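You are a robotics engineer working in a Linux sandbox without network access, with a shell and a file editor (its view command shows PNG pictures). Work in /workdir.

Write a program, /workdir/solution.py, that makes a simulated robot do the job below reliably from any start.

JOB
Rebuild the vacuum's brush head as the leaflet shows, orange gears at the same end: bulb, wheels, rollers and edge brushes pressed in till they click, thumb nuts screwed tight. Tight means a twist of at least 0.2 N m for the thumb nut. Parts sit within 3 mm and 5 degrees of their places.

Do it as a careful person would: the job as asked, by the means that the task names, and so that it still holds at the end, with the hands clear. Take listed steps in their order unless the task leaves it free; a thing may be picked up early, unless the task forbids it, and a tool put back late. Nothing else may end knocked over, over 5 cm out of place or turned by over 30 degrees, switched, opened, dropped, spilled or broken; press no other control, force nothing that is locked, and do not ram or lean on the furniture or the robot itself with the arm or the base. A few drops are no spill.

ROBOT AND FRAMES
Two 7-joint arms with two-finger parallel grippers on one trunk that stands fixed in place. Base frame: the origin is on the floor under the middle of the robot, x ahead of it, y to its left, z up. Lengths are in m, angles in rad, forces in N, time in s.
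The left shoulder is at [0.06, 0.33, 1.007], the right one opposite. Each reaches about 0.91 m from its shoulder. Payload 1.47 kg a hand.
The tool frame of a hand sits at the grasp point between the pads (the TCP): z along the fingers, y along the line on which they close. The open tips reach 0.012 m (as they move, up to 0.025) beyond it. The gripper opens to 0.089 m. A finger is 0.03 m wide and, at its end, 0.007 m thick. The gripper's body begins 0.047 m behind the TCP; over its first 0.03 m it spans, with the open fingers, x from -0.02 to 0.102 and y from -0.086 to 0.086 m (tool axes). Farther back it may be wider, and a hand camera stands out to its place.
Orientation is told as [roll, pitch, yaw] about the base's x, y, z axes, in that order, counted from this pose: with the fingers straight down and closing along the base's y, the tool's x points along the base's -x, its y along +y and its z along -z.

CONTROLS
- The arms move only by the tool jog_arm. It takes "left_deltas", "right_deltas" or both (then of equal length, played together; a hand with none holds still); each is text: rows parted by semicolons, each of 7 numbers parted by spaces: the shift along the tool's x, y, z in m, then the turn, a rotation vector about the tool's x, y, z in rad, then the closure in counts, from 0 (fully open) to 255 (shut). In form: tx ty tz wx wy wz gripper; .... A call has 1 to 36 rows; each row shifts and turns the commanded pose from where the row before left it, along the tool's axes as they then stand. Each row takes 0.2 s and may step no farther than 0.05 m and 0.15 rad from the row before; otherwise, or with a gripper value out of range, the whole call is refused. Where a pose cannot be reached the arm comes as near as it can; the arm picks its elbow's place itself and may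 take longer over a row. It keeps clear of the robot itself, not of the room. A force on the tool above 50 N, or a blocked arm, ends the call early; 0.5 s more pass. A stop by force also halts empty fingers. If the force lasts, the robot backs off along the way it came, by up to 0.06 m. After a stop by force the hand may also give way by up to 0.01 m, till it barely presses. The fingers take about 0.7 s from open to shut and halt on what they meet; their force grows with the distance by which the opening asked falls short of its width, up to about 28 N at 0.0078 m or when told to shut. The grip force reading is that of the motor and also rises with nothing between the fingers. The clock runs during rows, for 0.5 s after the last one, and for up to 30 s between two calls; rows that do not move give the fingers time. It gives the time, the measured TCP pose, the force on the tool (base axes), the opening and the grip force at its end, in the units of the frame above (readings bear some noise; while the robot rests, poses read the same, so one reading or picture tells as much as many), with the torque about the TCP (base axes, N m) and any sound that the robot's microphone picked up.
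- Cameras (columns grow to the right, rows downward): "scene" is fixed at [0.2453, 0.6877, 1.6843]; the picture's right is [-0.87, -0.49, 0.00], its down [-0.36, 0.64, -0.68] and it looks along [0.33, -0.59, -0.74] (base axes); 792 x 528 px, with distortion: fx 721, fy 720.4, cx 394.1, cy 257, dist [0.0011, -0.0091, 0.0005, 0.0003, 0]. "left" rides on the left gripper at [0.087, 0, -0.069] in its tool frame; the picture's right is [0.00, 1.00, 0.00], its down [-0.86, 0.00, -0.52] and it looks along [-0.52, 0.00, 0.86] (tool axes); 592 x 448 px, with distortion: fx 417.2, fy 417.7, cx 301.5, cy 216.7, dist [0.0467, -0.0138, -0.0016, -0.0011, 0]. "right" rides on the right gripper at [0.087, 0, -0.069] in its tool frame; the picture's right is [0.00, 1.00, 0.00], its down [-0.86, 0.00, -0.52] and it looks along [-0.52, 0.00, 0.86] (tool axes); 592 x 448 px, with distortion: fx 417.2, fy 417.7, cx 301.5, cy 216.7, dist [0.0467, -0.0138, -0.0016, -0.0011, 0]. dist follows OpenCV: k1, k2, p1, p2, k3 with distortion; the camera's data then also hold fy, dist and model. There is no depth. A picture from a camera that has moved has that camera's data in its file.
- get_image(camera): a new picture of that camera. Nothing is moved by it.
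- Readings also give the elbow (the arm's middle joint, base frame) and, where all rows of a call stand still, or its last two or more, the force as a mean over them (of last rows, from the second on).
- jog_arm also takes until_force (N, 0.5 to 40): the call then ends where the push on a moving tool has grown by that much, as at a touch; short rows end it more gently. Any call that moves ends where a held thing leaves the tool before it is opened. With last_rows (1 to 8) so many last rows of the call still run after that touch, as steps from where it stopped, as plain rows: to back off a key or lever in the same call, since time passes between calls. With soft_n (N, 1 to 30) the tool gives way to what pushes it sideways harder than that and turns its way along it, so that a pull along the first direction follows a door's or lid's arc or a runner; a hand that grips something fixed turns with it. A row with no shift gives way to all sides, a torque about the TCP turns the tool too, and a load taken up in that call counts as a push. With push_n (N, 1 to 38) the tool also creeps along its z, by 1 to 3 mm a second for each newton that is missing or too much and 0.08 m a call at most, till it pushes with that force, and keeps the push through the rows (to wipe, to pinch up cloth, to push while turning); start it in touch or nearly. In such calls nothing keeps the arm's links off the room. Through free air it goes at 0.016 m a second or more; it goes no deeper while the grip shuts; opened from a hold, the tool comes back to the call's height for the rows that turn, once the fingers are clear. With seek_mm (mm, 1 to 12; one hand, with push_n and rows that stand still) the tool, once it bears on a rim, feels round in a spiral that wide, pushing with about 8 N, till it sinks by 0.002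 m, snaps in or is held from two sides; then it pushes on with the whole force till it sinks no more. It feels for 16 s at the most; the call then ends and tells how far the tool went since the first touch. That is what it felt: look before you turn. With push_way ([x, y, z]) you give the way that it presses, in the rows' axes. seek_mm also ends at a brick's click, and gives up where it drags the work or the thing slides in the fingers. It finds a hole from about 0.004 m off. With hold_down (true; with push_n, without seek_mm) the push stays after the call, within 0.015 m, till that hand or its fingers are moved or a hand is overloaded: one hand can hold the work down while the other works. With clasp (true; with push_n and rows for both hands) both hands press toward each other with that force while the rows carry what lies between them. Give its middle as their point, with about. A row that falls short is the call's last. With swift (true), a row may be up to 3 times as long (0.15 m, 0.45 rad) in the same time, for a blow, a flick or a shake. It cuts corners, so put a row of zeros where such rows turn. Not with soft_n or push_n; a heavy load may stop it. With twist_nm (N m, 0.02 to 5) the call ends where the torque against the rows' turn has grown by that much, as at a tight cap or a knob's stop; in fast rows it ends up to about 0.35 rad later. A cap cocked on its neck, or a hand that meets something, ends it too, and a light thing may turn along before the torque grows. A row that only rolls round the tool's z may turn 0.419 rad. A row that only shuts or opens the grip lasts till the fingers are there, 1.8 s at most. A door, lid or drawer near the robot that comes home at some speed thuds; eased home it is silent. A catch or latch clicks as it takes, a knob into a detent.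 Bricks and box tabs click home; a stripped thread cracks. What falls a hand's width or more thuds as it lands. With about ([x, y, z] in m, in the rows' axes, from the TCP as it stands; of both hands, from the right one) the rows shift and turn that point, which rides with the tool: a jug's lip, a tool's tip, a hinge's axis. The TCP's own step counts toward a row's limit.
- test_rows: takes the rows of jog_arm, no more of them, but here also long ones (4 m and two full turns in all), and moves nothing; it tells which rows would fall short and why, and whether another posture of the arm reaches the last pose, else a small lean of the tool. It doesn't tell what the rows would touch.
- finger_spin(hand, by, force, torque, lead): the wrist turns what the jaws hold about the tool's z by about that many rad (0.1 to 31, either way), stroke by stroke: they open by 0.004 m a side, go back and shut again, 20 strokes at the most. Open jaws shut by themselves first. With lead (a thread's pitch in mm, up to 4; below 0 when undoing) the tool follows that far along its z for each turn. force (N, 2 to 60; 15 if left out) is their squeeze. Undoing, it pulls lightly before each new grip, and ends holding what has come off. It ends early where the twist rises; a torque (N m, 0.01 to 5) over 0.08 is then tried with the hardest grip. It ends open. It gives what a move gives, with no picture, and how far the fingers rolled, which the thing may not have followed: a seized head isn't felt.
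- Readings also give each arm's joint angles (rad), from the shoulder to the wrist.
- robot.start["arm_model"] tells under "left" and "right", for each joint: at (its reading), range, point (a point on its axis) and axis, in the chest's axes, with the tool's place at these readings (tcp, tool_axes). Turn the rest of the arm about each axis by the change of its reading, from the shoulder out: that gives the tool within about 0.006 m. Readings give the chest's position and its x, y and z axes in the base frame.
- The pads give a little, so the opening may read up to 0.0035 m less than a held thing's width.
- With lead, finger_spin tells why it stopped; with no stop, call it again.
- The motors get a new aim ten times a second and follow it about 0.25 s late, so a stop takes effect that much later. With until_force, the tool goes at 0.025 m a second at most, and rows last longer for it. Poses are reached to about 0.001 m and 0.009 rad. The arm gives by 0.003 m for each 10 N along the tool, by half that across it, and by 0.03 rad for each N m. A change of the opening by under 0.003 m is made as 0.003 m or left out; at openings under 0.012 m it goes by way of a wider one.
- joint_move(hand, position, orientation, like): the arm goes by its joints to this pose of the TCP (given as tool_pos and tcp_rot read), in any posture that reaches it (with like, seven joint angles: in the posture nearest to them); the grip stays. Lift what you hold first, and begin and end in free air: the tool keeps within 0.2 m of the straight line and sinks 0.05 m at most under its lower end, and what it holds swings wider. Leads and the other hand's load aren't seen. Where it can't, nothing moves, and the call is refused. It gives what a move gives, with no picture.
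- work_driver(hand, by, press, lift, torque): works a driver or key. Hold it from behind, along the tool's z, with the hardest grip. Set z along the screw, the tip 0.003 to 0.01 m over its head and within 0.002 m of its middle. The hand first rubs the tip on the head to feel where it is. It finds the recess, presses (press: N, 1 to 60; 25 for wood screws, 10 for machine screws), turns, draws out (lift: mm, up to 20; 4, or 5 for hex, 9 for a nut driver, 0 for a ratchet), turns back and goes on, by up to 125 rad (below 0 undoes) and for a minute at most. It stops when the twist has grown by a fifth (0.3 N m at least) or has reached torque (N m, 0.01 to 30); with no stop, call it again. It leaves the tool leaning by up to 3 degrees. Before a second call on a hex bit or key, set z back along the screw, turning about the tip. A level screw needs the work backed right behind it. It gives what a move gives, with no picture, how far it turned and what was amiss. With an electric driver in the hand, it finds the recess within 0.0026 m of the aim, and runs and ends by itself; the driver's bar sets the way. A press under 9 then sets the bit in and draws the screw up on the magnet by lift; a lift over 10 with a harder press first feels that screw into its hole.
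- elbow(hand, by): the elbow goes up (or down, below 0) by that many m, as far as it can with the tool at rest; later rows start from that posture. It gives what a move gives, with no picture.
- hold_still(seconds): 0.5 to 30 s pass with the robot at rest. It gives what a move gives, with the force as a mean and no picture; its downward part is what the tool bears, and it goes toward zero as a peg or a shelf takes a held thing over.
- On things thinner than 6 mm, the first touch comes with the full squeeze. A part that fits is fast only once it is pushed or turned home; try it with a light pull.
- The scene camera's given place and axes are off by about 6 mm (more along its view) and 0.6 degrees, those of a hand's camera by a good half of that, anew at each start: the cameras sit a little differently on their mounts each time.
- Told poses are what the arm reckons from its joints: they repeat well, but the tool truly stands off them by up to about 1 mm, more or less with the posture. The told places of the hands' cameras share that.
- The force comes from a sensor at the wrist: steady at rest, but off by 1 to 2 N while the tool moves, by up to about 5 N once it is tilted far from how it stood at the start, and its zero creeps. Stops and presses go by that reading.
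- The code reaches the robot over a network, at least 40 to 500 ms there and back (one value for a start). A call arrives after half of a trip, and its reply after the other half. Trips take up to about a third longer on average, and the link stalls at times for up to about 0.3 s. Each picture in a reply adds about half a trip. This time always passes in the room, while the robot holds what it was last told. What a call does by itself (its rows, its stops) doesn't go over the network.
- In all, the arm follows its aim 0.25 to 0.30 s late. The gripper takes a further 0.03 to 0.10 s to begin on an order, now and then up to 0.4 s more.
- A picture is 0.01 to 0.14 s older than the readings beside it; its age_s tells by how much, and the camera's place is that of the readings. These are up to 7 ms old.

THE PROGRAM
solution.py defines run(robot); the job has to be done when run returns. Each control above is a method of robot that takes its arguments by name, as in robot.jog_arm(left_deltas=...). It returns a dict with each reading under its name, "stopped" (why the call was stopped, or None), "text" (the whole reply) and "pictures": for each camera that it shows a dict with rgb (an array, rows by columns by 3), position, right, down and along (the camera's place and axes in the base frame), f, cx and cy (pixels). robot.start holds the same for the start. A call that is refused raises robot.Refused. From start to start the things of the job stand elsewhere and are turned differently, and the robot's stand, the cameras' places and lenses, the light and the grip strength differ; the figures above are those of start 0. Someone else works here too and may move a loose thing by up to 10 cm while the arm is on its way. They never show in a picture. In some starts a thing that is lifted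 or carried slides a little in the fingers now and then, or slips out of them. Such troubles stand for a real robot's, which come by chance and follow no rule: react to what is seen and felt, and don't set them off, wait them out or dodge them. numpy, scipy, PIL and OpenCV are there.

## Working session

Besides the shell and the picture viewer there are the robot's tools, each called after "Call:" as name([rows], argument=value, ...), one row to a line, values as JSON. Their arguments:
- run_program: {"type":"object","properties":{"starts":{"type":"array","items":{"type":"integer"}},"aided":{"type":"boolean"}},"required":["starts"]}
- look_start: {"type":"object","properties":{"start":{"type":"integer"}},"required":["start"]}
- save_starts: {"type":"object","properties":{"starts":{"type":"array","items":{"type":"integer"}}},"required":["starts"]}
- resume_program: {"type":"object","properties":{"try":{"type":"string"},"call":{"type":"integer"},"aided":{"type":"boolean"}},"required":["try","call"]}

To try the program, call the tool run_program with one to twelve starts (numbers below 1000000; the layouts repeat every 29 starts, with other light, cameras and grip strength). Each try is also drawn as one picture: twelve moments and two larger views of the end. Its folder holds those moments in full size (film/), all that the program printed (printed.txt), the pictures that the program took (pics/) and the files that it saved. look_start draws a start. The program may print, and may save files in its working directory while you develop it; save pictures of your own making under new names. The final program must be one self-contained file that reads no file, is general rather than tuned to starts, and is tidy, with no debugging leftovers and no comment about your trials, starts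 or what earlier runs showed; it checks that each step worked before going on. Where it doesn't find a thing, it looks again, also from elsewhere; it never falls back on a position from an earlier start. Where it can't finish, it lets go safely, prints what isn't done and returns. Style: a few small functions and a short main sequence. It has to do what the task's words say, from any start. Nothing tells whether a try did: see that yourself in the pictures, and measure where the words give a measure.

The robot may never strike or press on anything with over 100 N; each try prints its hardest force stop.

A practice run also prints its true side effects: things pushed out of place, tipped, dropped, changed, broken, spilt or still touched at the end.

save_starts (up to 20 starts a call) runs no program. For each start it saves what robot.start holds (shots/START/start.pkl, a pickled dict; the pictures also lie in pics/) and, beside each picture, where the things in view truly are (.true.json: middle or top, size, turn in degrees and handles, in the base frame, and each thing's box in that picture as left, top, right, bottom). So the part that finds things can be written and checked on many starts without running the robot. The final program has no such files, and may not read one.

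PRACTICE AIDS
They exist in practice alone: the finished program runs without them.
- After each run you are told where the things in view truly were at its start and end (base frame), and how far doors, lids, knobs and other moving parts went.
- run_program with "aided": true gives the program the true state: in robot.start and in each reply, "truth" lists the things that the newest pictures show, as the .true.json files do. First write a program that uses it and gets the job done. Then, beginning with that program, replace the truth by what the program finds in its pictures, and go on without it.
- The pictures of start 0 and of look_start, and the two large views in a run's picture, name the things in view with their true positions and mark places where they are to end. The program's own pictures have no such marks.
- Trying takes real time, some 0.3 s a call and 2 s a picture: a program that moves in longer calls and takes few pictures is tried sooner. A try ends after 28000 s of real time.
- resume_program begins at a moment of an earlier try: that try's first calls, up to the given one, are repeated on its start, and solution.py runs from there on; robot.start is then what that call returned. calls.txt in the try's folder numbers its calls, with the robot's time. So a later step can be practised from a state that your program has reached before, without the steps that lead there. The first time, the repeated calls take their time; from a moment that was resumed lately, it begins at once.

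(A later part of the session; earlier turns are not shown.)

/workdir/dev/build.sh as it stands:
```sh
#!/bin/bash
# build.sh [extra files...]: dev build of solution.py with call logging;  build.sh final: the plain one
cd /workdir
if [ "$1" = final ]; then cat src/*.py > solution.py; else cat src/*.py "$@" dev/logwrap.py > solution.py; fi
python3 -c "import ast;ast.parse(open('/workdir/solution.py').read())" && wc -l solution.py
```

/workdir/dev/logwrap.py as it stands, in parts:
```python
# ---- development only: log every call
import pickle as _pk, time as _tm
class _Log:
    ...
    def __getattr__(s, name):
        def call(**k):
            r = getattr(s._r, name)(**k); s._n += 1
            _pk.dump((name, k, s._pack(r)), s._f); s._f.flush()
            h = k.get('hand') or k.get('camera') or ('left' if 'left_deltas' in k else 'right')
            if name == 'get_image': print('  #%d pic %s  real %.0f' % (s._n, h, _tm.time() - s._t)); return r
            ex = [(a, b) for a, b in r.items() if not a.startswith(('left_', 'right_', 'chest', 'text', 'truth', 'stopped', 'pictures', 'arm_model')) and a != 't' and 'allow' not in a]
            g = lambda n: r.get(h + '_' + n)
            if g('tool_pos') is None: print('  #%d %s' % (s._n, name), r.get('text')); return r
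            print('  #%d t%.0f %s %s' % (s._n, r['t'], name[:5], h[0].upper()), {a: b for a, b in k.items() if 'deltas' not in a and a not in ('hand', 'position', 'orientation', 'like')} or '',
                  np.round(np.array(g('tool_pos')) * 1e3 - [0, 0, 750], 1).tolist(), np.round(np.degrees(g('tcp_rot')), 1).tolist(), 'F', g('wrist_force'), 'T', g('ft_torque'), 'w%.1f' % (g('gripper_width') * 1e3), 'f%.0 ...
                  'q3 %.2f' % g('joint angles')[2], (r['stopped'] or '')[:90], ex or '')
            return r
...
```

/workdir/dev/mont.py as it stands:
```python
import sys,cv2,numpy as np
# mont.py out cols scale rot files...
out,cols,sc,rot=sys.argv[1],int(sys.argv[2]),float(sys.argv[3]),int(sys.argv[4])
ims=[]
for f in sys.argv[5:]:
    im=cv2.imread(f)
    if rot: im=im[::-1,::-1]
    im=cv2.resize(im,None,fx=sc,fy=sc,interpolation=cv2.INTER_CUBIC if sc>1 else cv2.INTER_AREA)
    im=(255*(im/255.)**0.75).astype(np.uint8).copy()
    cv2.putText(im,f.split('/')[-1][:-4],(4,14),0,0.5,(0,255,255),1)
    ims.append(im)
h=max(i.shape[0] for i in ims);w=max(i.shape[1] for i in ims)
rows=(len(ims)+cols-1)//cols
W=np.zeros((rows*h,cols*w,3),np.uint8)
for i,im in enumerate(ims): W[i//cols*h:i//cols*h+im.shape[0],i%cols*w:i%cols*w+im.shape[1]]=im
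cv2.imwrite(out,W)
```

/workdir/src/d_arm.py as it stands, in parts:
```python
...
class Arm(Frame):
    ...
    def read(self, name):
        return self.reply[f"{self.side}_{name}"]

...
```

Call:
run_program(starts=[1,2,3,4,5,6,7,10], aided=true)

```text
start 1: the program ran to its end; ended at 27 s after 13 calls; force stops 0; side effects: none; picture: runs/007_start1/film.png
truly, at the start (base frame, m): brush head shell middle [0.674, 0.095, 0.78], turned -90.0 degrees; brush roll middle [0.705, 0.498, 0.778], turned -4.0 degrees; brush motor middle [0.823, 0.355, 0.772], turned -94.0 degrees; idler gear middle [0.636, 0.441, 0.773], turned -94.0 degrees; circuit board middle [0.703, 0.341, 0.773], turned -94.0 degrees; headlamp lens middle [0.757, 0.362, 0.774], turned -94.0 degrees; sole plate middle [0.754, -0.224, 0.771], turned -87.0 degrees; squeegee strip middle [0.624, -0.232, 0.764], turned -87.0 degrees; bearing block middle [0.641, 0.381, 0.774], turned -94.0 degrees; bearing block middle [0.636, 0.326, 0.774], turned -94.0 degrees; headlamp bulb middle [0.7, 0.431, 0.77], turned -94.0 degrees; rear wheel middle [0.574, 0.421, 0.779], turned -94.0 degrees; front roller middle [0.61, -0.127, 0.766], turned -87.0 degrees; edge brush middle [0.561, -0.14, 0.763], turned 3.0 degrees; thumb nut middle [0.545, -0.203, 0.76], turned 50.0 degrees; rear wheel middle [0.568, 0.346, 0.779], turned -94.0 degrees
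truly, at the end (base frame, m): brush head shell middle [0.674, 0.095, 0.78], turned -90.0 degrees; brush roll middle [0.705, 0.498, 0.778], turned -4.0 degrees; brush motor middle [0.823, 0.355, 0.772], turned -94.0 degrees; idler gear middle [0.636, 0.441, 0.773], turned -94.0 degrees; circuit board middle [0.703, 0.341, 0.773], turned -94.0 degrees; headlamp lens middle [0.757, 0.362, 0.774], turned -94.0 degrees; sole plate middle [0.754, -0.224, 0.771], turned -87.0 degrees; squeegee strip middle [0.624, -0.232, 0.764], turned -87.0 degrees; bearing block middle [0.641, 0.381, 0.774], turned -94.0 degrees; bearing block middle [0.636, 0.326, 0.774], turned -94.0 degrees; headlamp bulb middle [0.7, 0.431, 0.77], turned -94.0 degrees; rear wheel middle [0.574, 0.421, 0.779], turned -94.0 degrees; front roller middle [0.61, -0.127, 0.766], turned -87.0 degrees; edge brush middle [0.561, -0.14, 0.763], turned 3.0 degrees; thumb nut middle [0.545, -0.203, 0.76], turned 50.0 degrees; rear wheel middle [0.568, 0.346, 0.779], turned -94.0 degrees
  #1 t4 joint L  [420.4, 450.2, 300.3] [-0.1, 0.0, -179.8] F [0.1, -0.1, 0.0] T [0.01, 0.01, 0.0] w88.7 f0 q3 -0.01  
  #2 t7 joint R  [419.9, -450.0, 300.0] [0.1, 0.1, -180.0] F [-0.1, -0.3, -0.1] T [0.05, -0.01, -0.01] w88.7 f0 q3 -0.01  
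[ 2.64322413e-04 -2.54652526e-01 -4.86109896e-10  1.94263758e+00
 -4.00842536e-05  9.03681581e-01  3.24567851e-04]
  #3 t9 jog_a L  [580.1, 330.3, 420.5] [-0.1, 31.5, 180.0] F [-0.4, 0.3, -0.1] T [-0.04, -0.07, -0.02] w88.7 f0 q3 0.17  
  #4 pic left  real 29
[ 5.95473003e-01  4.21860431e-02  5.15593677e-07  1.60270745e+00
 -3.43879528e-01  1.05324984e+00  6.99113033e-01]
  #5 t12 jog_a L  [580.3, 49.9, 420.5] [-0.1, 31.5, 180.0] F [-0.2, 0.5, -0.2] T [-0.07, -0.04, -0.03] w88.7 f0 q3 0.62  
  #6 pic left  real 37
  #7 t16 jog_a L  [419.9, 450.4, 299.7] [0.0, -0.2, -179.8] F [-0.1, 0.0, -0.1] T [-0.01, -0.02, 0.0] w88.7 f0 q3 -0.03  
[ 5.31160640e-05 -2.54353817e-01 -1.65904796e-10  1.94208497e+00
 -8.92608704e-05  9.03910152e-01  3.93580653e-05]
  #8 t19 jog_a R  [579.8, -330.9, 419.2] [-0.1, 31.4, 179.8] F [0.4, 0.0, -0.1] T [0.0, 0.04, -0.01] w88.7 f0 q3 0.17  
  #9 pic right  real 53
[ 5.95354861e-01  4.23715761e-02  5.12426829e-07  1.60216746e+00
 -3.43955487e-01  1.05351988e+00  6.98808208e-01]
  #10 t22 jog_a R  [579.7, -49.8, 419.3] [-0.1, 31.3, 179.7] F [0.3, -0.1, 0.2] T [0.01, 0.03, 0.01] w88.7 f0 q3 0.62  
  #11 pic right  real 60
  #12 t26 jog_a R  [420.9, -448.8, 300.0] [0.0, 0.1, -179.9] F [0.1, 0.1, 0.0] T [-0.01, 0.01, -0.01] w88.7 f0 q3 -0.02  
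  #13 pic scene  real 72

start 2: the program ran to its end; ended at 25 s after 13 calls; force stops 0; side effects: none; picture: runs/007_start2/film.png
truly, at the start (base frame, m): brush head shell middle [0.684, 0.01, 0.78], turned 19.0 degrees; brush roll middle [0.703, 0.389, 0.778], turned 2.0 degrees; brush motor middle [0.837, 0.26, 0.772], turned -88.0 degrees; idler gear middle [0.641, 0.324, 0.773], turned -88.0 degrees; circuit board middle [0.719, 0.232, 0.773], turned -88.0 degrees; headlamp lens middle [0.77, 0.259, 0.774], turned -88.0 degrees; sole plate middle [0.748, -0.33, 0.771], turned -90.0 degrees; squeegee strip middle [0.618, -0.33, 0.764], turned -90.0 degrees; bearing block middle [0.653, 0.264, 0.774], turned -88.0 degrees; bearing block middle [0.655, 0.209, 0.774], turned -88.0 degrees; headlamp bulb middle [0.706, 0.321, 0.77], turned -88.0 degrees; rear wheel middle [0.582, 0.296, 0.779], turned -88.0 degrees; front roller middle [0.61, -0.225, 0.766], turned -90.0 degrees; edge brush middle [0.56, -0.235, 0.763], turned 0.0 degrees; thumb nut middle [0.549, -0.299, 0.76], turned 22.0 degrees; rear wheel middle [0.585, 0.221, 0.779], turned -88.0 degrees
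truly, at the end (base frame, m): brush head shell middle [0.684, 0.01, 0.78], turned 19.0 degrees; brush roll middle [0.703, 0.389, 0.778], turned 2.0 degrees; brush motor middle [0.837, 0.26, 0.772], turned -88.0 degrees; idler gear middle [0.641, 0.324, 0.773], turned -88.0 degrees; circuit board middle [0.719, 0.232, 0.773], turned -88.0 degrees; headlamp lens middle [0.77, 0.259, 0.774], turned -88.0 degrees; sole plate middle [0.748, -0.33, 0.771], turned -90.0 degrees; squeegee strip middle [0.618, -0.33, 0.764], turned -90.0 degrees; bearing block middle [0.653, 0.264, 0.774], turned -88.0 degrees; bearing block middle [0.655, 0.209, 0.774], turned -88.0 degrees; headlamp bulb middle [0.706, 0.321, 0.77], turned -88.0 degrees; rear wheel middle [0.582, 0.296, 0.779], turned -88.0 degrees; front roller middle [0.61, -0.225, 0.766], turned -90.0 degrees; edge brush middle [0.56, -0.235, 0.763], turned 0.0 degrees; thumb nut middle [0.549, -0.299, 0.76], turned 22.0 degrees; rear wheel middle [0.585, 0.221, 0.779], turned -88.0 degrees
  #1 t4 joint L  [419.8, 450.0, 300.0] [0.0, 0.1, -180.0] F [0.0, 0.1, -0.2] T [-0.02, 0.01, 0.01] w88.8 f0 q3 -0.02  
  #2 t7 joint R  [419.3, -450.2, 299.8] [-0.1, -0.1, 179.8] F [0.1, 0.1, 0.2] T [-0.02, 0.02, 0.01] w88.8 f0 q3 -0.02  
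[ 5.29913717e-05 -2.54223231e-01  1.45236824e-11  1.94193143e+00
 -1.29113052e-04  9.03858629e-01  2.36880650e-04]
  #3 t9 jog_a L  [581.1, 329.7, 420.2] [0.0, 31.5, -179.9] F [0.2, -0.2, 0.5] T [0.04, 0.06, 0.01] w88.8 f0 q3 0.16  
  #4 pic left  real 27
[ 5.95243315e-01  4.25671136e-02  5.14774117e-07  1.60192628e+00
 -3.43950446e-01  1.05347391e+00  6.98901389e-01]
  #5 t12 jog_a L  [580.2, 50.1, 420.2] [0.0, 31.6, -179.8] F [0.7, -0.3, 0.5] T [0.04, 0.12, 0.03] w88.8 f0 q3 0.61  
  #6 pic left  real 34
  #7 t16 jog_a L  [420.7, 449.4, 300.4] [-0.1, 0.0, 180.0] F [0.0, 0.0, 0.1] T [0.0, 0.02, 0.0] w88.8 f0 q3 -0.02  
[-4.32190652e-05 -2.54186982e-01  1.86033920e-10  1.94185376e+00
  7.26284586e-06  9.04015713e-01 -2.09029173e-05]
  #8 t18 jog_a R  [580.7, -329.8, 419.9] [0.0, 31.5, 179.8] F [-0.9, 0.0, -0.3] T [0.0, -0.13, 0.02] w88.8 f0 q3 0.16  
  #9 pic right  real 48
[ 5.95135029e-01  4.25592666e-02  5.14767758e-07  1.60183753e+00
 -3.43796286e-01  1.05365169e+00  6.98602108e-01]
  #10 t21 jog_a R  [580.3, -50.2, 419.7] [0.0, 31.5, 179.7] F [-0.5, -0.3, 0.1] T [0.02, -0.06, 0.04] w88.8 f0 q3 0.61  
  #11 pic right  real 56
  #12 t25 jog_a R  [420.7, -449.2, 300.1] [-0.1, -0.2, -179.9] F [0.0, 0.1, 0.0] T [-0.02, 0.0, 0.01] w88.8 f0 q3 -0.02  
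  #13 pic scene  real 66

start 3: the program ran to its end; ended at 26 s after 13 calls; force stops 0; side effects: none; picture: runs/007_start3/film.png
truly, at the start (base frame, m): brush head shell middle [0.741, 0.117, 0.78], turned -6.0 degrees; brush roll middle [0.75, 0.518, 0.778], turned 0.0 degrees; brush motor middle [0.879, 0.385, 0.772], turned -90.0 degrees; idler gear middle [0.686, 0.456, 0.773], turned -90.0 degrees; circuit board middle [0.761, 0.361, 0.773], turned -90.0 degrees; headlamp lens middle [0.813, 0.386, 0.774], turned -90.0 degrees; sole plate middle [0.798, -0.23, 0.771], turned -90.0 degrees; squeegee strip middle [0.668, -0.23, 0.764], turned -90.0 degrees; bearing block middle [0.696, 0.396, 0.774], turned -90.0 degrees; bearing block middle [0.696, 0.341, 0.774], turned -90.0 degrees; headlamp bulb middle [0.751, 0.451, 0.77], turned -90.0 degrees; rear wheel middle [0.626, 0.43, 0.779], turned -90.0 degrees; front roller middle [0.66, -0.125, 0.766], turned -90.0 degrees; edge brush middle [0.627, -0.135, 0.76], turned 159.0 degrees; thumb nut middle [0.615, -0.2, 0.76], turned -90.0 degrees; rear wheel middle [0.626, 0.355, 0.779], turned -90.0 degrees
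truly, at the end (base frame, m): brush head shell middle [0.741, 0.117, 0.78], turned -6.0 degrees; brush roll middle [0.75, 0.518, 0.778], turned 0.0 degrees; brush motor middle [0.879, 0.385, 0.772], turned -90.0 degrees; idler gear middle [0.686, 0.456, 0.773], turned -90.0 degrees; circuit board middle [0.761, 0.361, 0.773], turned -90.0 degrees; headlamp lens middle [0.813, 0.386, 0.774], turned -90.0 degrees; sole plate middle [0.798, -0.23, 0.771], turned -90.0 degrees; squeegee strip middle [0.668, -0.23, 0.764], turned -90.0 degrees; bearing block middle [0.696, 0.396, 0.774], turned -90.0 degrees; bearing block middle [0.696, 0.341, 0.774], turned -90.0 degrees; headlamp bulb middle [0.751, 0.451, 0.77], turned -90.0 degrees; rear wheel middle [0.626, 0.43, 0.779], turned -90.0 degrees; front roller middle [0.66, -0.125, 0.766], turned -90.0 degrees; edge brush middle [0.627, -0.135, 0.76], turned 159.0 degrees; thumb nut middle [0.615, -0.2, 0.76], turned -90.0 degrees; rear wheel middle [0.626, 0.355, 0.779], turned -90.0 degrees
  #1 t4 joint L  [419.8, 449.7, 300.0] [-0.2, -0.1, 179.9] F [0.0, 0.0, 0.0] T [0.02, 0.0, 0.01] w88.7 f0 q3 -0.02  
  #2 t7 joint R  [419.8, -450.5, 299.4] [-0.1, 0.1, 179.9] F [0.0, 0.1, 0.1] T [-0.01, 0.0, 0.01] w88.7 f0 q3 -0.04  
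[ 1.07377201e-04 -2.54081360e-01 -2.85544116e-10  1.94171141e+00
 -1.61459284e-04  9.03913839e-01  1.46441052e-04]
  #3 t10 jog_a L  [579.6, 330.4, 420.3] [-0.1, 31.5, 179.7] F [0.0, 0.3, 0.1] T [-0.05, 0.0, -0.03] w88.7 f0 q3 0.16  
  #4 pic left  real 30
[ 5.95304697e-01  4.26331927e-02  5.12822453e-07  1.60181576e+00
 -3.43949271e-01  1.05345604e+00  6.98792468e-01]
  #5 t12 jog_a L  [579.9, 50.4, 420.1] [-0.1, 31.5, 179.9] F [0.1, 0.1, 0.5] T [-0.03, 0.06, -0.01] w88.7 f0 q3 0.61  
  #6 pic left  real 39
  #7 t16 jog_a L  [421.0, 449.4, 300.4] [0.2, 0.1, 180.0] F [0.3, 0.1, -0.1] T [-0.01, 0.05, -0.01] w88.7 f0 q3 -0.03  
[ 3.68653136e-05 -2.54376757e-01 -2.67012506e-10  1.94223319e+00
  6.22546485e-06  9.03820456e-01 -4.65594437e-06]
  #8 t19 jog_a R  [579.7, -331.3, 420.4] [0.2, 31.4, 179.9] F [0.0, 0.5, -0.5] T [-0.06, -0.07, -0.05] w88.7 f0 q3 0.14  
  #9 pic right  real 60
[ 5.95292406e-01  4.23492280e-02  5.12822406e-07  1.60233879e+00
 -3.43851344e-01  1.05336949e+00  6.98787975e-01]
  #10 t21 jog_a R  [580.1, -50.4, 419.6] [0.2, 31.4, -179.9] F [0.1, 1.2, -0.8] T [-0.15, -0.1, -0.09] w88.7 f0 q3 0.59  
  #11 pic right  real 68
  #12 t25 jog_a R  [421.1, -449.2, 300.4] [0.0, -0.1, -180.0] F [0.0, 0.3, -0.1] T [-0.04, -0.01, 0.0] w88.7 f0 q3 -0.03  
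  #13 pic scene  real 80

start 4: the program ran to its end; ended at 23 s after 13 calls; force stops 0; side effects: none; picture: runs/007_start4/film.png
truly, at the start (base frame, m): brush head shell middle [0.677, -0.093, 0.78], turned -75.0 degrees; brush roll middle [0.747, 0.319, 0.778], turned 2.0 degrees; brush motor middle [0.88, 0.191, 0.772], turned -88.0 degrees; idler gear middle [0.685, 0.255, 0.773], turned -88.0 degrees; circuit board middle [0.763, 0.162, 0.773], turned -88.0 degrees; headlamp lens middle [0.814, 0.189, 0.774], turned -88.0 degrees; sole plate middle [0.798, -0.43, 0.771], turned -90.0 degrees; squeegee strip middle [0.668, -0.43, 0.764], turned -90.0 degrees; bearing block middle [0.697, 0.195, 0.774], turned -88.0 degrees; bearing block middle [0.699, 0.14, 0.774], turned -88.0 degrees; headlamp bulb middle [0.75, 0.252, 0.77], turned -88.0 degrees; rear wheel middle [0.626, 0.227, 0.779], turned -88.0 degrees; front roller middle [0.66, -0.325, 0.766], turned -90.0 degrees; edge brush middle [0.61, -0.335, 0.763], turned 0.0 degrees; thumb nut middle [0.615, -0.4, 0.76], turned -90.0 degrees; rear wheel middle [0.629, 0.152, 0.779], turned -88.0 degrees
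truly, at the end (base frame, m): brush head shell middle [0.677, -0.093, 0.78], turned -75.0 degrees; brush roll middle [0.747, 0.319, 0.778], turned 2.0 degrees; brush motor middle [0.88, 0.191, 0.772], turned -88.0 degrees; idler gear middle [0.685, 0.255, 0.773], turned -88.0 degrees; circuit board middle [0.763, 0.162, 0.773], turned -88.0 degrees; headlamp lens middle [0.814, 0.189, 0.774], turned -88.0 degrees; sole plate middle [0.798, -0.43, 0.771], turned -90.0 degrees; squeegee strip middle [0.668, -0.43, 0.764], turned -90.0 degrees; bearing block middle [0.697, 0.195, 0.774], turned -88.0 degrees; bearing block middle [0.699, 0.14, 0.774], turned -88.0 degrees; headlamp bulb middle [0.75, 0.252, 0.77], turned -88.0 degrees; rear wheel middle [0.626, 0.227, 0.779], turned -88.0 degrees; front roller middle [0.66, -0.325, 0.766], turned -90.0 degrees; edge brush middle [0.61, -0.335, 0.763], turned 0.0 degrees; thumb nut middle [0.615, -0.4, 0.76], turned -90.0 degrees; rear wheel middle [0.629, 0.152, 0.779], turned -88.0 degrees
  #1 t4 joint L  [419.9, 450.3, 300.2] [-0.1, -0.1, 179.8] F [0.0, 0.0, 0.0] T [0.0, 0.0, 0.0] w88.9 f0 q3 -0.02  
  #2 t7 joint R  [419.7, -450.1, 300.0] [0.0, -0.1, 179.9] F [-0.1, 0.2, 0.2] T [-0.03, -0.02, 0.0] w88.9 f0 q3 -0.01  
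[-3.83832677e-05 -2.54653897e-01  2.88672958e-10  1.94230933e+00
  2.66218377e-04  9.03872393e-01 -3.32259223e-04]
  #3 t9 jog_a L  [580.1, 330.2, 419.3] [0.2, 31.4, -179.7] F [-0.1, 0.3, -0.3] T [-0.03, -0.05, -0.02] w88.9 f0 q3 0.16  
  #4 pic left  real 28
[ 5.95272174e-01  4.20615435e-02  5.14053951e-07  1.60244101e+00
 -3.43671040e-01  1.05338677e+00  6.98518095e-01]
  #5 t12 jog_a L  [580.5, 49.7, 420.1] [0.2, 31.6, -179.6] F [0.0, -0.2, 0.2] T [0.03, 0.0, 0.01] w88.9 f0 q3 0.61  
  #6 pic left  real 36
  #7 t15 jog_a L  [421.0, 449.1, 300.0] [-0.1, 0.1, -180.0] F [0.0, 0.3, 0.0] T [-0.04, -0.01, 0.0] w88.9 f0 q3 -0.02  
[ 8.70407714e-05 -2.53956727e-01 -3.57774191e-10  1.94126969e+00
  1.40390807e-04  9.04309013e-01  1.67838087e-04]
  #8 t17 jog_a R  [580.8, -329.4, 420.6] [-0.1, 31.4, 179.8] F [0.2, 0.2, 0.3] T [-0.01, 0.03, -0.03] w88.9 f0 q3 0.17  
  #9 pic right  real 55
[ 5.95216766e-01  4.29547039e-02  5.11061859e-07  1.60110903e+00
 -3.43541461e-01  1.05389193e+00  6.98627370e-01]
  #10 t20 jog_a R  [580.3, -50.4, 419.8] [-0.1, 31.4, 179.7] F [0.4, -0.6, 0.2] T [0.09, 0.05, 0.04] w88.9 f0 q3 0.61  
  #11 pic right  real 63
  #12 t23 jog_a R  [420.1, -450.1, 300.7] [-0.2, 0.0, -180.0] F [-0.3, 0.5, 0.3] T [-0.06, -0.04, 0.0] w88.9 f0 q3 -0.03  
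  #13 pic scene  real 74

start 5: the program ran to its end; ended at 23 s after 13 calls; force stops 0; side effects: none; picture: runs/007_start5/film.png
truly, at the start (base frame, m): brush head shell middle [0.691, -0.105, 0.78], turned 15.0 degrees; brush roll middle [0.697, 0.314, 0.778], turned 1.0 degrees; brush motor middle [0.827, 0.183, 0.772], turned -89.0 degrees; idler gear middle [0.633, 0.251, 0.773], turned -89.0 degrees; circuit board middle [0.709, 0.157, 0.773], turned -89.0 degrees; headlamp lens middle [0.761, 0.183, 0.774], turned -89.0 degrees; sole plate middle [0.758, -0.422, 0.771], turned -94.0 degrees; squeegee strip middle [0.628, -0.413, 0.764], turned -94.0 degrees; bearing block middle [0.644, 0.191, 0.774], turned -89.0 degrees; bearing block middle [0.645, 0.136, 0.774], turned -89.0 degrees; headlamp bulb middle [0.698, 0.247, 0.77], turned -89.0 degrees; rear wheel middle [0.574, 0.225, 0.779], turned -89.0 degrees; front roller middle [0.628, -0.308, 0.766], turned -94.0 degrees; edge brush middle [0.584, -0.331, 0.76], turned 96.0 degrees; thumb nut middle [0.577, -0.38, 0.76], turned -94.0 degrees; rear wheel middle [0.575, 0.15, 0.779], turned -89.0 degrees
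truly, at the end (base frame, m): brush head shell middle [0.691, -0.105, 0.78], turned 15.0 degrees; brush roll middle [0.697, 0.314, 0.778], turned 1.0 degrees; brush motor middle [0.827, 0.183, 0.772], turned -89.0 degrees; idler gear middle [0.633, 0.251, 0.773], turned -89.0 degrees; circuit board middle [0.709, 0.157, 0.773], turned -89.0 degrees; headlamp lens middle [0.761, 0.183, 0.774], turned -89.0 degrees; sole plate middle [0.758, -0.422, 0.771], turned -94.0 degrees; squeegee strip middle [0.628, -0.413, 0.764], turned -94.0 degrees; bearing block middle [0.644, 0.191, 0.774], turned -89.0 degrees; bearing block middle [0.645, 0.136, 0.774], turned -89.0 degrees; headlamp bulb middle [0.698, 0.247, 0.77], turned -89.0 degrees; rear wheel middle [0.574, 0.225, 0.779], turned -89.0 degrees; front roller middle [0.628, -0.308, 0.766], turned -94.0 degrees; edge brush middle [0.584, -0.331, 0.76], turned 96.0 degrees; thumb nut middle [0.577, -0.38, 0.76], turned -94.0 degrees; rear wheel middle [0.575, 0.15, 0.779], turned -89.0 degrees
  #1 t4 joint L  [420.3, 450.4, 300.5] [-0.1, -0.1, -179.9] F [0.2, 0.1, -0.1] T [-0.02, 0.02, -0.01] w88.7 f0 q3 -0.04  
  #2 t7 joint R  [419.9, -450.4, 300.1] [0.2, 0.0, 179.9] F [-0.1, 0.1, 0.0] T [-0.02, -0.02, 0.01] w88.7 f0 q3 -0.02  
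[-1.09362723e-04 -2.54494642e-01  5.93934144e-11  1.94236396e+00
  1.30806064e-04  9.03622580e-01 -4.36641554e-04]
  #3 t9 jog_a L  [580.8, 329.5, 419.5] [0.1, 31.5, 180.0] F [0.8, 0.0, 0.1] T [0.01, 0.11, -0.01] w88.7 f0 q3 0.14  
  #4 pic left  real 27
[ 5.95209334e-01  4.21037941e-02  5.13160692e-07  1.60262281e+00
 -3.43863286e-01  1.05313037e+00  6.98583468e-01]
  #5 t12 jog_a L  [579.8, 50.2, 420.5] [0.1, 31.6, -179.9] F [0.9, 0.5, 0.3] T [-0.05, 0.14, -0.06] w88.7 f0 q3 0.58  
  #6 pic left  real 33
  #7 t15 jog_a L  [420.2, 450.2, 300.1] [0.2, -0.1, -179.8] F [0.3, -0.2, -0.2] T [0.02, 0.05, 0.0] w88.7 f0 q3 -0.03  
[ 6.93597246e-05 -2.54545201e-01  4.10254354e-10  1.94234192e+00
 -1.79623105e-04  9.03592791e-01  1.36342694e-04]
  #8 t17 jog_a R  [580.5, -329.9, 420.6] [0.1, 31.6, -180.0] F [-0.5, -0.1, 0.1] T [0.01, -0.05, 0.01] w88.7 f0 q3 0.16  
  #9 pic right  real 47
[ 5.95271194e-01  4.23305259e-02  5.14413277e-07  1.60229426e+00
 -3.44042834e-01  1.05319997e+00  6.98868492e-01]
  #10 t19 jog_a R  [580.1, -50.0, 419.9] [0.1, 31.5, 179.9] F [-0.4, 0.1, 0.2] T [0.0, -0.04, 0.02] w88.7 f0 q3 0.61  
  #11 pic right  real 53
  #12 t23 jog_a R  [421.3, -448.9, 299.9] [0.1, 0.0, 179.8] F [-0.1, 0.0, 0.2] T [-0.02, -0.01, 0.01] w88.7 f0 q3 -0.02  
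  #13 pic scene  real 64

start 6: the program ran to its end; ended at 29 s after 13 calls; force stops 0; side effects: none; picture: runs/007_start6/film.png
truly, at the start (base frame, m): brush head shell middle [0.717, -0.052, 0.78], turned -85.0 degrees; brush roll middle [0.747, 0.334, 0.778], turned -1.0 degrees; brush motor middle [0.872, 0.198, 0.772], turned -91.0 degrees; idler gear middle [0.681, 0.273, 0.773], turned -91.0 degrees; circuit board middle [0.753, 0.177, 0.773], turned -91.0 degrees; headlamp lens middle [0.806, 0.2, 0.774], turned -91.0 degrees; sole plate middle [0.802, -0.375, 0.771], turned -89.0 degrees; squeegee strip middle [0.672, -0.378, 0.764], turned -89.0 degrees; bearing block middle [0.689, 0.213, 0.774], turned -91.0 degrees; bearing block middle [0.688, 0.158, 0.774], turned -91.0 degrees; headlamp bulb middle [0.745, 0.267, 0.77], turned -91.0 degrees; rear wheel middle [0.62, 0.25, 0.779], turned -91.0 degrees; front roller middle [0.662, -0.273, 0.766], turned -89.0 degrees; edge brush middle [0.611, -0.285, 0.763], turned 1.0 degrees; thumb nut middle [0.598, -0.348, 0.76], turned 73.0 degrees; rear wheel middle [0.619, 0.175, 0.779], turned -91.0 degrees
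truly, at the end (base frame, m): brush head shell middle [0.717, -0.052, 0.78], turned -85.0 degrees; brush roll middle [0.747, 0.334, 0.778], turned -1.0 degrees; brush motor middle [0.872, 0.198, 0.772], turned -91.0 degrees; idler gear middle [0.681, 0.273, 0.773], turned -91.0 degrees; circuit board middle [0.753, 0.177, 0.773], turned -91.0 degrees; headlamp lens middle [0.806, 0.2, 0.774], turned -91.0 degrees; sole plate middle [0.802, -0.375, 0.771], turned -89.0 degrees; squeegee strip middle [0.672, -0.378, 0.764], turned -89.0 degrees; bearing block middle [0.689, 0.213, 0.774], turned -91.0 degrees; bearing block middle [0.688, 0.158, 0.774], turned -91.0 degrees; headlamp bulb middle [0.745, 0.267, 0.77], turned -91.0 degrees; rear wheel middle [0.62, 0.25, 0.779], turned -91.0 degrees; front roller middle [0.662, -0.273, 0.766], turned -89.0 degrees; edge brush middle [0.611, -0.285, 0.763], turned 1.0 degrees; thumb nut middle [0.598, -0.348, 0.76], turned 73.0 degrees; rear wheel middle [0.619, 0.175, 0.779], turned -91.0 degrees
  #1 t4 joint L  [419.9, 450.0, 300.4] [0.0, 0.2, 179.9] F [0.0, 0.0, -0.3] T [0.0, 0.0, 0.0] w88.7 f0 q3 -0.04  
  #2 t8 joint R  [419.9, -450.4, 299.7] [-0.1, 0.0, -180.0] F [-0.3, -0.6, 0.3] T [0.07, -0.03, -0.02] w88.7 f0 q3 -0.02  
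[ 5.68353924e-05 -2.54827005e-01 -3.37196408e-10  1.94275593e+00
 -4.90712954e-05  9.03489784e-01  1.00578954e-04]
  #3 t11 jog_a L  [579.9, 330.3, 420.1] [0.3, 31.7, -180.0] F [0.3, 0.7, 0.5] T [-0.08, 0.07, -0.06] w88.7 f0 q3 0.14  
  #4 pic left  real 32
[ 5.95335235e-01  4.20223236e-02  5.13220018e-07  1.60275580e+00
 -3.43942230e-01  1.05310249e+00  6.98991650e-01]
  #5 t14 jog_a L  [579.8, 50.5, 419.5] [0.1, 31.6, -180.0] F [0.5, 0.4, 0.5] T [-0.04, 0.09, -0.02] w88.7 f0 q3 0.59  
  #6 pic left  real 43
  #7 t18 jog_a L  [421.1, 449.4, 299.7] [0.0, 0.0, 179.8] F [-0.4, -0.1, -0.1] T [0.02, -0.05, 0.0] w88.7 f0 q3 -0.03  
[ 2.41580422e-04 -2.54866305e-01 -6.06984095e-10  1.94309905e+00
 -1.41919877e-04  9.03559287e-01  3.77894625e-04]
  #8 t20 jog_a R  [581.0, -330.2, 419.2] [-0.2, 31.4, 179.7] F [0.3, -0.3, -0.4] T [0.03, 0.01, 0.01] w88.7 f0 q3 0.17  
  #9 pic right  real 63
[ 5.95523273e-01  4.20496126e-02  5.13386001e-07  1.60321868e+00
 -3.44118469e-01  1.05304572e+00  6.99389311e-01]
  #10 t23 jog_a R  [580.2, -49.6, 419.8] [-0.2, 31.5, 179.7] F [0.0, 0.3, -0.2] T [-0.02, -0.01, -0.03] w88.7 f0 q3 0.62  
  #11 pic right  real 72
  #12 t28 jog_a R  [420.3, -449.0, 300.2] [0.1, 0.2, 179.8] F [0.4, -0.1, -0.1] T [0.01, 0.06, 0.0] w88.7 f0 q3 -0.02  
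  #13 pic scene  real 85

start 7: the program ran to its end; ended at 22 s after 13 calls; force stops 0; side effects: none; picture: runs/007_start7/film.png
truly, at the start (base frame, m): brush head shell middle [0.679, 0.099, 0.78], turned -93.0 degrees; brush roll middle [0.678, 0.492, 0.778], turned 4.0 degrees; brush motor middle [0.817, 0.369, 0.772], turned -86.0 degrees; idler gear middle [0.619, 0.425, 0.773], turned -86.0 degrees; circuit board middle [0.7, 0.336, 0.773], turned -86.0 degrees; headlamp lens middle [0.75, 0.365, 0.774], turned -86.0 degrees; sole plate middle [0.748, -0.23, 0.771], turned -90.0 degrees; squeegee strip middle [0.618, -0.23, 0.764], turned -90.0 degrees; bearing block middle [0.633, 0.366, 0.774], turned -86.0 degrees; bearing block middle [0.637, 0.311, 0.774], turned -86.0 degrees; headlamp bulb middle [0.684, 0.425, 0.77], turned -86.0 degrees; rear wheel middle [0.561, 0.395, 0.779], turned -86.0 degrees; front roller middle [0.61, -0.125, 0.766], turned -90.0 degrees; edge brush middle [0.555, -0.165, 0.76], turned 80.0 degrees; thumb nut middle [0.547, -0.206, 0.76], turned 6.0 degrees; rear wheel middle [0.567, 0.32, 0.779], turned -86.0 degrees
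truly, at the end (base frame, m): brush head shell middle [0.679, 0.099, 0.78], turned -93.0 degrees; brush roll middle [0.678, 0.492, 0.778], turned 4.0 degrees; brush motor middle [0.817, 0.369, 0.772], turned -86.0 degrees; circuit board middle [0.7, 0.336, 0.773], turned -86.0 degrees; headlamp lens middle [0.75, 0.365, 0.774], turned -86.0 degrees; sole plate middle [0.748, -0.23, 0.771], turned -90.0 degrees; squeegee strip middle [0.618, -0.23, 0.764], turned -90.0 degrees; bearing block middle [0.633, 0.366, 0.774], turned -86.0 degrees; bearing block middle [0.637, 0.311, 0.774], turned -86.0 degrees; headlamp bulb middle [0.684, 0.425, 0.77], turned -86.0 degrees; rear wheel middle [0.561, 0.395, 0.779], turned -86.0 degrees; front roller middle [0.61, -0.125, 0.766], turned -90.0 degrees; edge brush middle [0.555, -0.165, 0.76], turned 80.0 degrees; thumb nut middle [0.547, -0.206, 0.76], turned 6.0 degrees; rear wheel middle [0.567, 0.32, 0.779], turned -86.0 degrees; front roller middle [0.61, -0.335, 0.766], turned -90.0 degrees
  #1 t4 joint L  [420.0, 449.3, 299.9] [-0.3, 0.0, 179.9] F [-0.3, 0.2, -0.1] T [-0.04, -0.04, 0.01] w88.9 f0 q3 0.01  
  #2 t7 joint R  [419.9, -449.6, 299.9] [-0.2, 0.1, 179.9] F [0.2, 0.2, 0.0] T [-0.03, 0.02, -0.01] w88.9 f0 q3 -0.01  
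[ 2.02036167e-05 -2.54444023e-01 -4.01914993e-10  1.94252288e+00
 -1.96609808e-05  9.03567938e-01  9.40733885e-05]
  #3 t9 jog_a L  [580.8, 329.2, 420.2] [0.0, 31.4, -179.9] F [0.1, 0.4, -0.1] T [-0.06, 0.0, -0.03] w88.9 f0 q3 0.19  
  #4 pic left  real 27
[ 5.95268276e-01  4.21929862e-02  5.13398454e-07  1.60272548e+00
 -3.43951528e-01  1.05313784e+00  6.98967703e-01]
  #5 t11 jog_a L  [580.0, 49.9, 420.0] [0.0, 31.5, -179.9] F [0.0, 0.0, 0.3] T [0.0, 0.02, 0.01] w88.9 f0 q3 0.64  
  #6 pic left  real 33
  #7 t14 jog_a L  [420.0, 450.4, 299.4] [0.0, 0.1, 179.8] F [-0.4, 0.0, -0.2] T [0.02, -0.06, 0.01] w88.9 f0 q3 -0.04  
[ 3.49397993e-04 -2.54989933e-01 -3.07697983e-10  1.94302824e+00
 -2.74223951e-04  9.03463563e-01  5.52015586e-04]
  #8 t16 jog_a R  [580.1, -329.7, 420.4] [0.0, 31.6, 179.9] F [0.3, 0.2, 0.1] T [-0.04, 0.02, -0.02] w88.9 f0 q3 0.17  
  #9 pic right  real 47
[ 5.95573571e-01  4.20572269e-02  5.14583110e-07  1.60280544e+00
 -3.44100845e-01  1.05317742e+00  6.99374108e-01]
  #10 t18 jog_a R  [580.2, -49.6, 420.2] [0.0, 31.7, 179.8] F [0.3, 0.2, 0.0] T [-0.04, 0.03, -0.02] w88.9 f0 q3 0.62  
  #11 pic right  real 52
  #12 t21 jog_a R  [419.8, -450.5, 300.4] [-0.3, 0.2, -179.9] F [0.1, 0.2, 0.2] T [-0.04, 0.0, 0.0] w88.9 f0 q3 -0.06  
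  #13 pic scene  real 60

start 10: the program ran to its end; ended at 24 s after 13 calls; force stops 0; side effects: none; picture: runs/007_start10/film.png
truly, at the start (base frame, m): brush head shell middle [0.682, -0.023, 0.78], turned -10.0 degrees; brush roll middle [0.701, 0.346, 0.778], turned -1.0 degrees; brush motor middle [0.829, 0.211, 0.772], turned -91.0 degrees; idler gear middle [0.636, 0.284, 0.773], turned -91.0 degrees; circuit board middle [0.71, 0.188, 0.773], turned -91.0 degrees; headlamp lens middle [0.762, 0.213, 0.774], turned -91.0 degrees; sole plate middle [0.802, -0.405, 0.77], turned 1.0 degrees; squeegee strip middle [0.618, -0.38, 0.764], turned -90.0 degrees; bearing block middle [0.645, 0.224, 0.774], turned -91.0 degrees; bearing block middle [0.645, 0.169, 0.774], turned -91.0 degrees; headlamp bulb middle [0.701, 0.278, 0.77], turned -91.0 degrees; rear wheel middle [0.576, 0.26, 0.779], turned -91.0 degrees; front roller middle [0.61, -0.275, 0.766], turned -90.0 degrees; edge brush middle [0.565, -0.316, 0.76], turned -78.0 degrees; thumb nut middle [0.576, -0.368, 0.76], turned 21.0 degrees; rear wheel middle [0.575, 0.185, 0.779], turned -91.0 degrees
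truly, at the end (base frame, m): brush head shell middle [0.682, -0.023, 0.78], turned -10.0 degrees; brush roll middle [0.701, 0.346, 0.778], turned -1.0 degrees; brush motor middle [0.829, 0.211, 0.772], turned -91.0 degrees; idler gear middle [0.636, 0.284, 0.773], turned -91.0 degrees; circuit board middle [0.71, 0.188, 0.773], turned -91.0 degrees; headlamp lens middle [0.762, 0.213, 0.774], turned -91.0 degrees; sole plate middle [0.802, -0.405, 0.77], turned 1.0 degrees; squeegee strip middle [0.618, -0.38, 0.764], turned -90.0 degrees; bearing block middle [0.645, 0.224, 0.774], turned -91.0 degrees; bearing block middle [0.645, 0.169, 0.774], turned -91.0 degrees; headlamp bulb middle [0.701, 0.278, 0.77], turned -91.0 degrees; rear wheel middle [0.576, 0.26, 0.779], turned -91.0 degrees; front roller middle [0.61, -0.275, 0.766], turned -90.0 degrees; edge brush middle [0.565, -0.316, 0.76], turned -78.0 degrees; thumb nut middle [0.576, -0.368, 0.76], turned 21.0 degrees; rear wheel middle [0.575, 0.185, 0.779], turned -91.0 degrees
  #1 t4 joint L  [419.7, 450.2, 299.9] [-0.1, 0.0, 179.8] F [0.3, 0.6, -0.3] T [-0.09, 0.04, 0.0] w88.9 f0 q3 -0.02  
  #2 t8 joint R  [419.8, -450.2, 299.9] [-0.1, 0.0, 180.0] F [0.0, 0.0, -0.1] T [0.0, 0.0, 0.0] w88.9 f0 q3 -0.02  
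[ 1.69891266e-06 -2.55121369e-01  8.11002444e-11  1.94328677e+00
 -3.46225705e-05  9.03281457e-01 -1.39764761e-04]
  #3 t10 jog_a L  [580.7, 330.0, 419.7] [0.0, 31.3, -180.0] F [0.3, 0.5, -0.2] T [-0.07, 0.03, -0.04] w88.9 f0 q3 0.16  
  #4 pic left  real 29
[ 5.95463946e-01  4.16892425e-02  5.14358246e-07  1.60342049e+00
 -3.44132989e-01  1.05281015e+00  6.99116633e-01]
  #5 t12 jog_a L  [580.7, 50.1, 420.8] [0.0, 31.4, -179.8] F [-0.1, -0.1, -0.1] T [0.0, -0.03, -0.01] w88.9 f0 q3 0.61  
  #6 pic left  real 38
  #7 t15 jog_a L  [419.2, 450.3, 299.8] [0.3, 0.2, 179.8] F [0.0, 0.6, 0.1] T [-0.07, -0.01, 0.0] w88.9 f0 q3 -0.04  
[-9.70509839e-06 -2.54959242e-01 -8.92817522e-12  1.94316305e+00
 -1.18231827e-04  9.03414285e-01  2.00989876e-05]
  #8 t17 jog_a R  [580.9, -329.7, 420.2] [-0.2, 31.3, 179.8] F [0.3, -0.1, 0.0] T [0.0, 0.01, 0.0] w88.9 f0 q3 0.17  
  #9 pic right  real 56
[ 5.95428484e-01  4.18177550e-02  5.12465295e-07  1.60329504e+00
 -3.44182534e-01  1.05300155e+00  6.99184639e-01]
  #10 t20 jog_a R  [580.1, -49.5, 419.9] [-0.1, 31.4, 179.7] F [0.4, 0.2, 0.0] T [-0.03, 0.03, -0.01] w88.9 f0 q3 0.61  
  #11 pic right  real 65
  #12 t23 jog_a R  [419.6, -450.7, 300.1] [-0.3, 0.3, -179.8] F [0.2, 0.3, 0.2] T [-0.03, 0.04, 0.0] w88.9 f0 q3 -0.03  
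  #13 pic scene  real 75
```

```bash
ls -lt --time-style=full-iso /workdir/runs | head -12
```

```text
total 48
drwxr-xr-x 4 agent agent 4096 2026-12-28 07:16:35.656043729 +0000 007_start1
drwxr-xr-x 4 agent agent 4096 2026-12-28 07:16:34.320043789 +0000 007_start2
drwxr-xr-x 4 agent agent 4096 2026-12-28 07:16:30.916043942 +0000 007_start5
drwxr-xr-x 4 agent agent 4096 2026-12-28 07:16:29.844043990 +0000 007_start7
drwxr-xr-x 4 agent agent 4096 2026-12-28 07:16:02.700045209 +0000 007_start6
drwxr-xr-x 4 agent agent 4096 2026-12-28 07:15:57.376045448 +0000 007_start3
drwxr-xr-x 4 agent agent 4096 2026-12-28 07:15:53.108045640 +0000 007_start10
drwxr-xr-x 4 agent agent 4096 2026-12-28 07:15:47.900045873 +0000 007_start4
drwxr-xr-x 4 agent agent 4096 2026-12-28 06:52:56.292107471 +0000 006_start0
drwxr-xr-x 4 agent agent 4096 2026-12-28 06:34:52.568156140 +0000 005_start0
drwxr-xr-x 4 agent agent 4096 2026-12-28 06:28:24.300173576 +0000 004_start0
```

```bash
cd /workdir; python3 - <<'E'
s=open('dev/logwrap.py').read()
s=s.replace("import pickle as _pk, time as _tm","import pickle as _pk, time as _tm, builtins as _bi\n_tf = []\ndef trace(*a):\n    if not _tf: _tf.append(open('trace.txt', 'w'))\n    _bi.print(*a, file=_tf[0], flush=True)\ndef print(*a):\n    trace(*a); _bi.print(*a)")
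s=s.replace("print('  #","trace('  #")
open('dev/logwrap.py','w').write(s)
E
ls runs/007_start1 runs/007_start1/pics; python3 dev/mont.py view/a.png 4 0.8 0 runs/007_start{1,3,5,10}/pics/0{04,06,11,09}_*.png
```

```text
runs/007_start1:
calls.txt
film
film.png
log.pkl
pics
printed.txt
solution.py

runs/007_start1/pics:
000_left.json
000_left.png
000_right.json
000_right.png
000_scene.json
000_scene.png
005_left.json
005_left.png
008_left.json
008_left.png
012_right.json
012_right.png
014_right.json
014_right.png
017_scene.json
017_scene.png[ WARN:0@0.012] global loadsave.cpp:275 findDecoder imread_('runs/007_start1/pics/004_*.png'): can't open/read file: check file path/integrity
Traceback (most recent call last):
  File "/workdir/dev/mont.py", line 8, in <module>
    im=cv2.resize(im,None,fx=sc,fy=sc,interpolation=cv2.INTER_CUBIC if sc>1 else cv2.INTER_AREA)
cv2.error: OpenCV(4.12.0) /io/opencv/modules/imgproc/src/resize.cpp:4208: error: (-215:Assertion failed) !ssize.empty() in function 'resize'
```

```bash
cd /workdir; python3 dev/mont.py view/a.png 4 0.8 0 runs/007_start{1,3,5,10}/pics/0{05,08,14,12}_*.png; cat runs/007_start1/calls.txt | cut -c1-100 | head -5
```

```text
1 3.6 s joint_move
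2 7.1 s joint_move
3 9.2 s jog_arm
4 9.6 s get_image
5 12.2 s jog_arm[ WARN:0@0.151] global loadsave.cpp:275 findDecoder imread_('runs/007_start5/pics/008_*.png'): can't open/read file: check file path/integrity
Traceback (most recent call last):
  File "/workdir/dev/mont.py", line 8, in <module>
    im=cv2.resize(im,None,fx=sc,fy=sc,interpolation=cv2.INTER_CUBIC if sc>1 else cv2.INTER_AREA)
cv2.error: OpenCV(4.12.0) /io/opencv/modules/imgproc/src/resize.cpp:4208: error: (-215:Assertion failed) !ssize.empty() in function 'resize'
```

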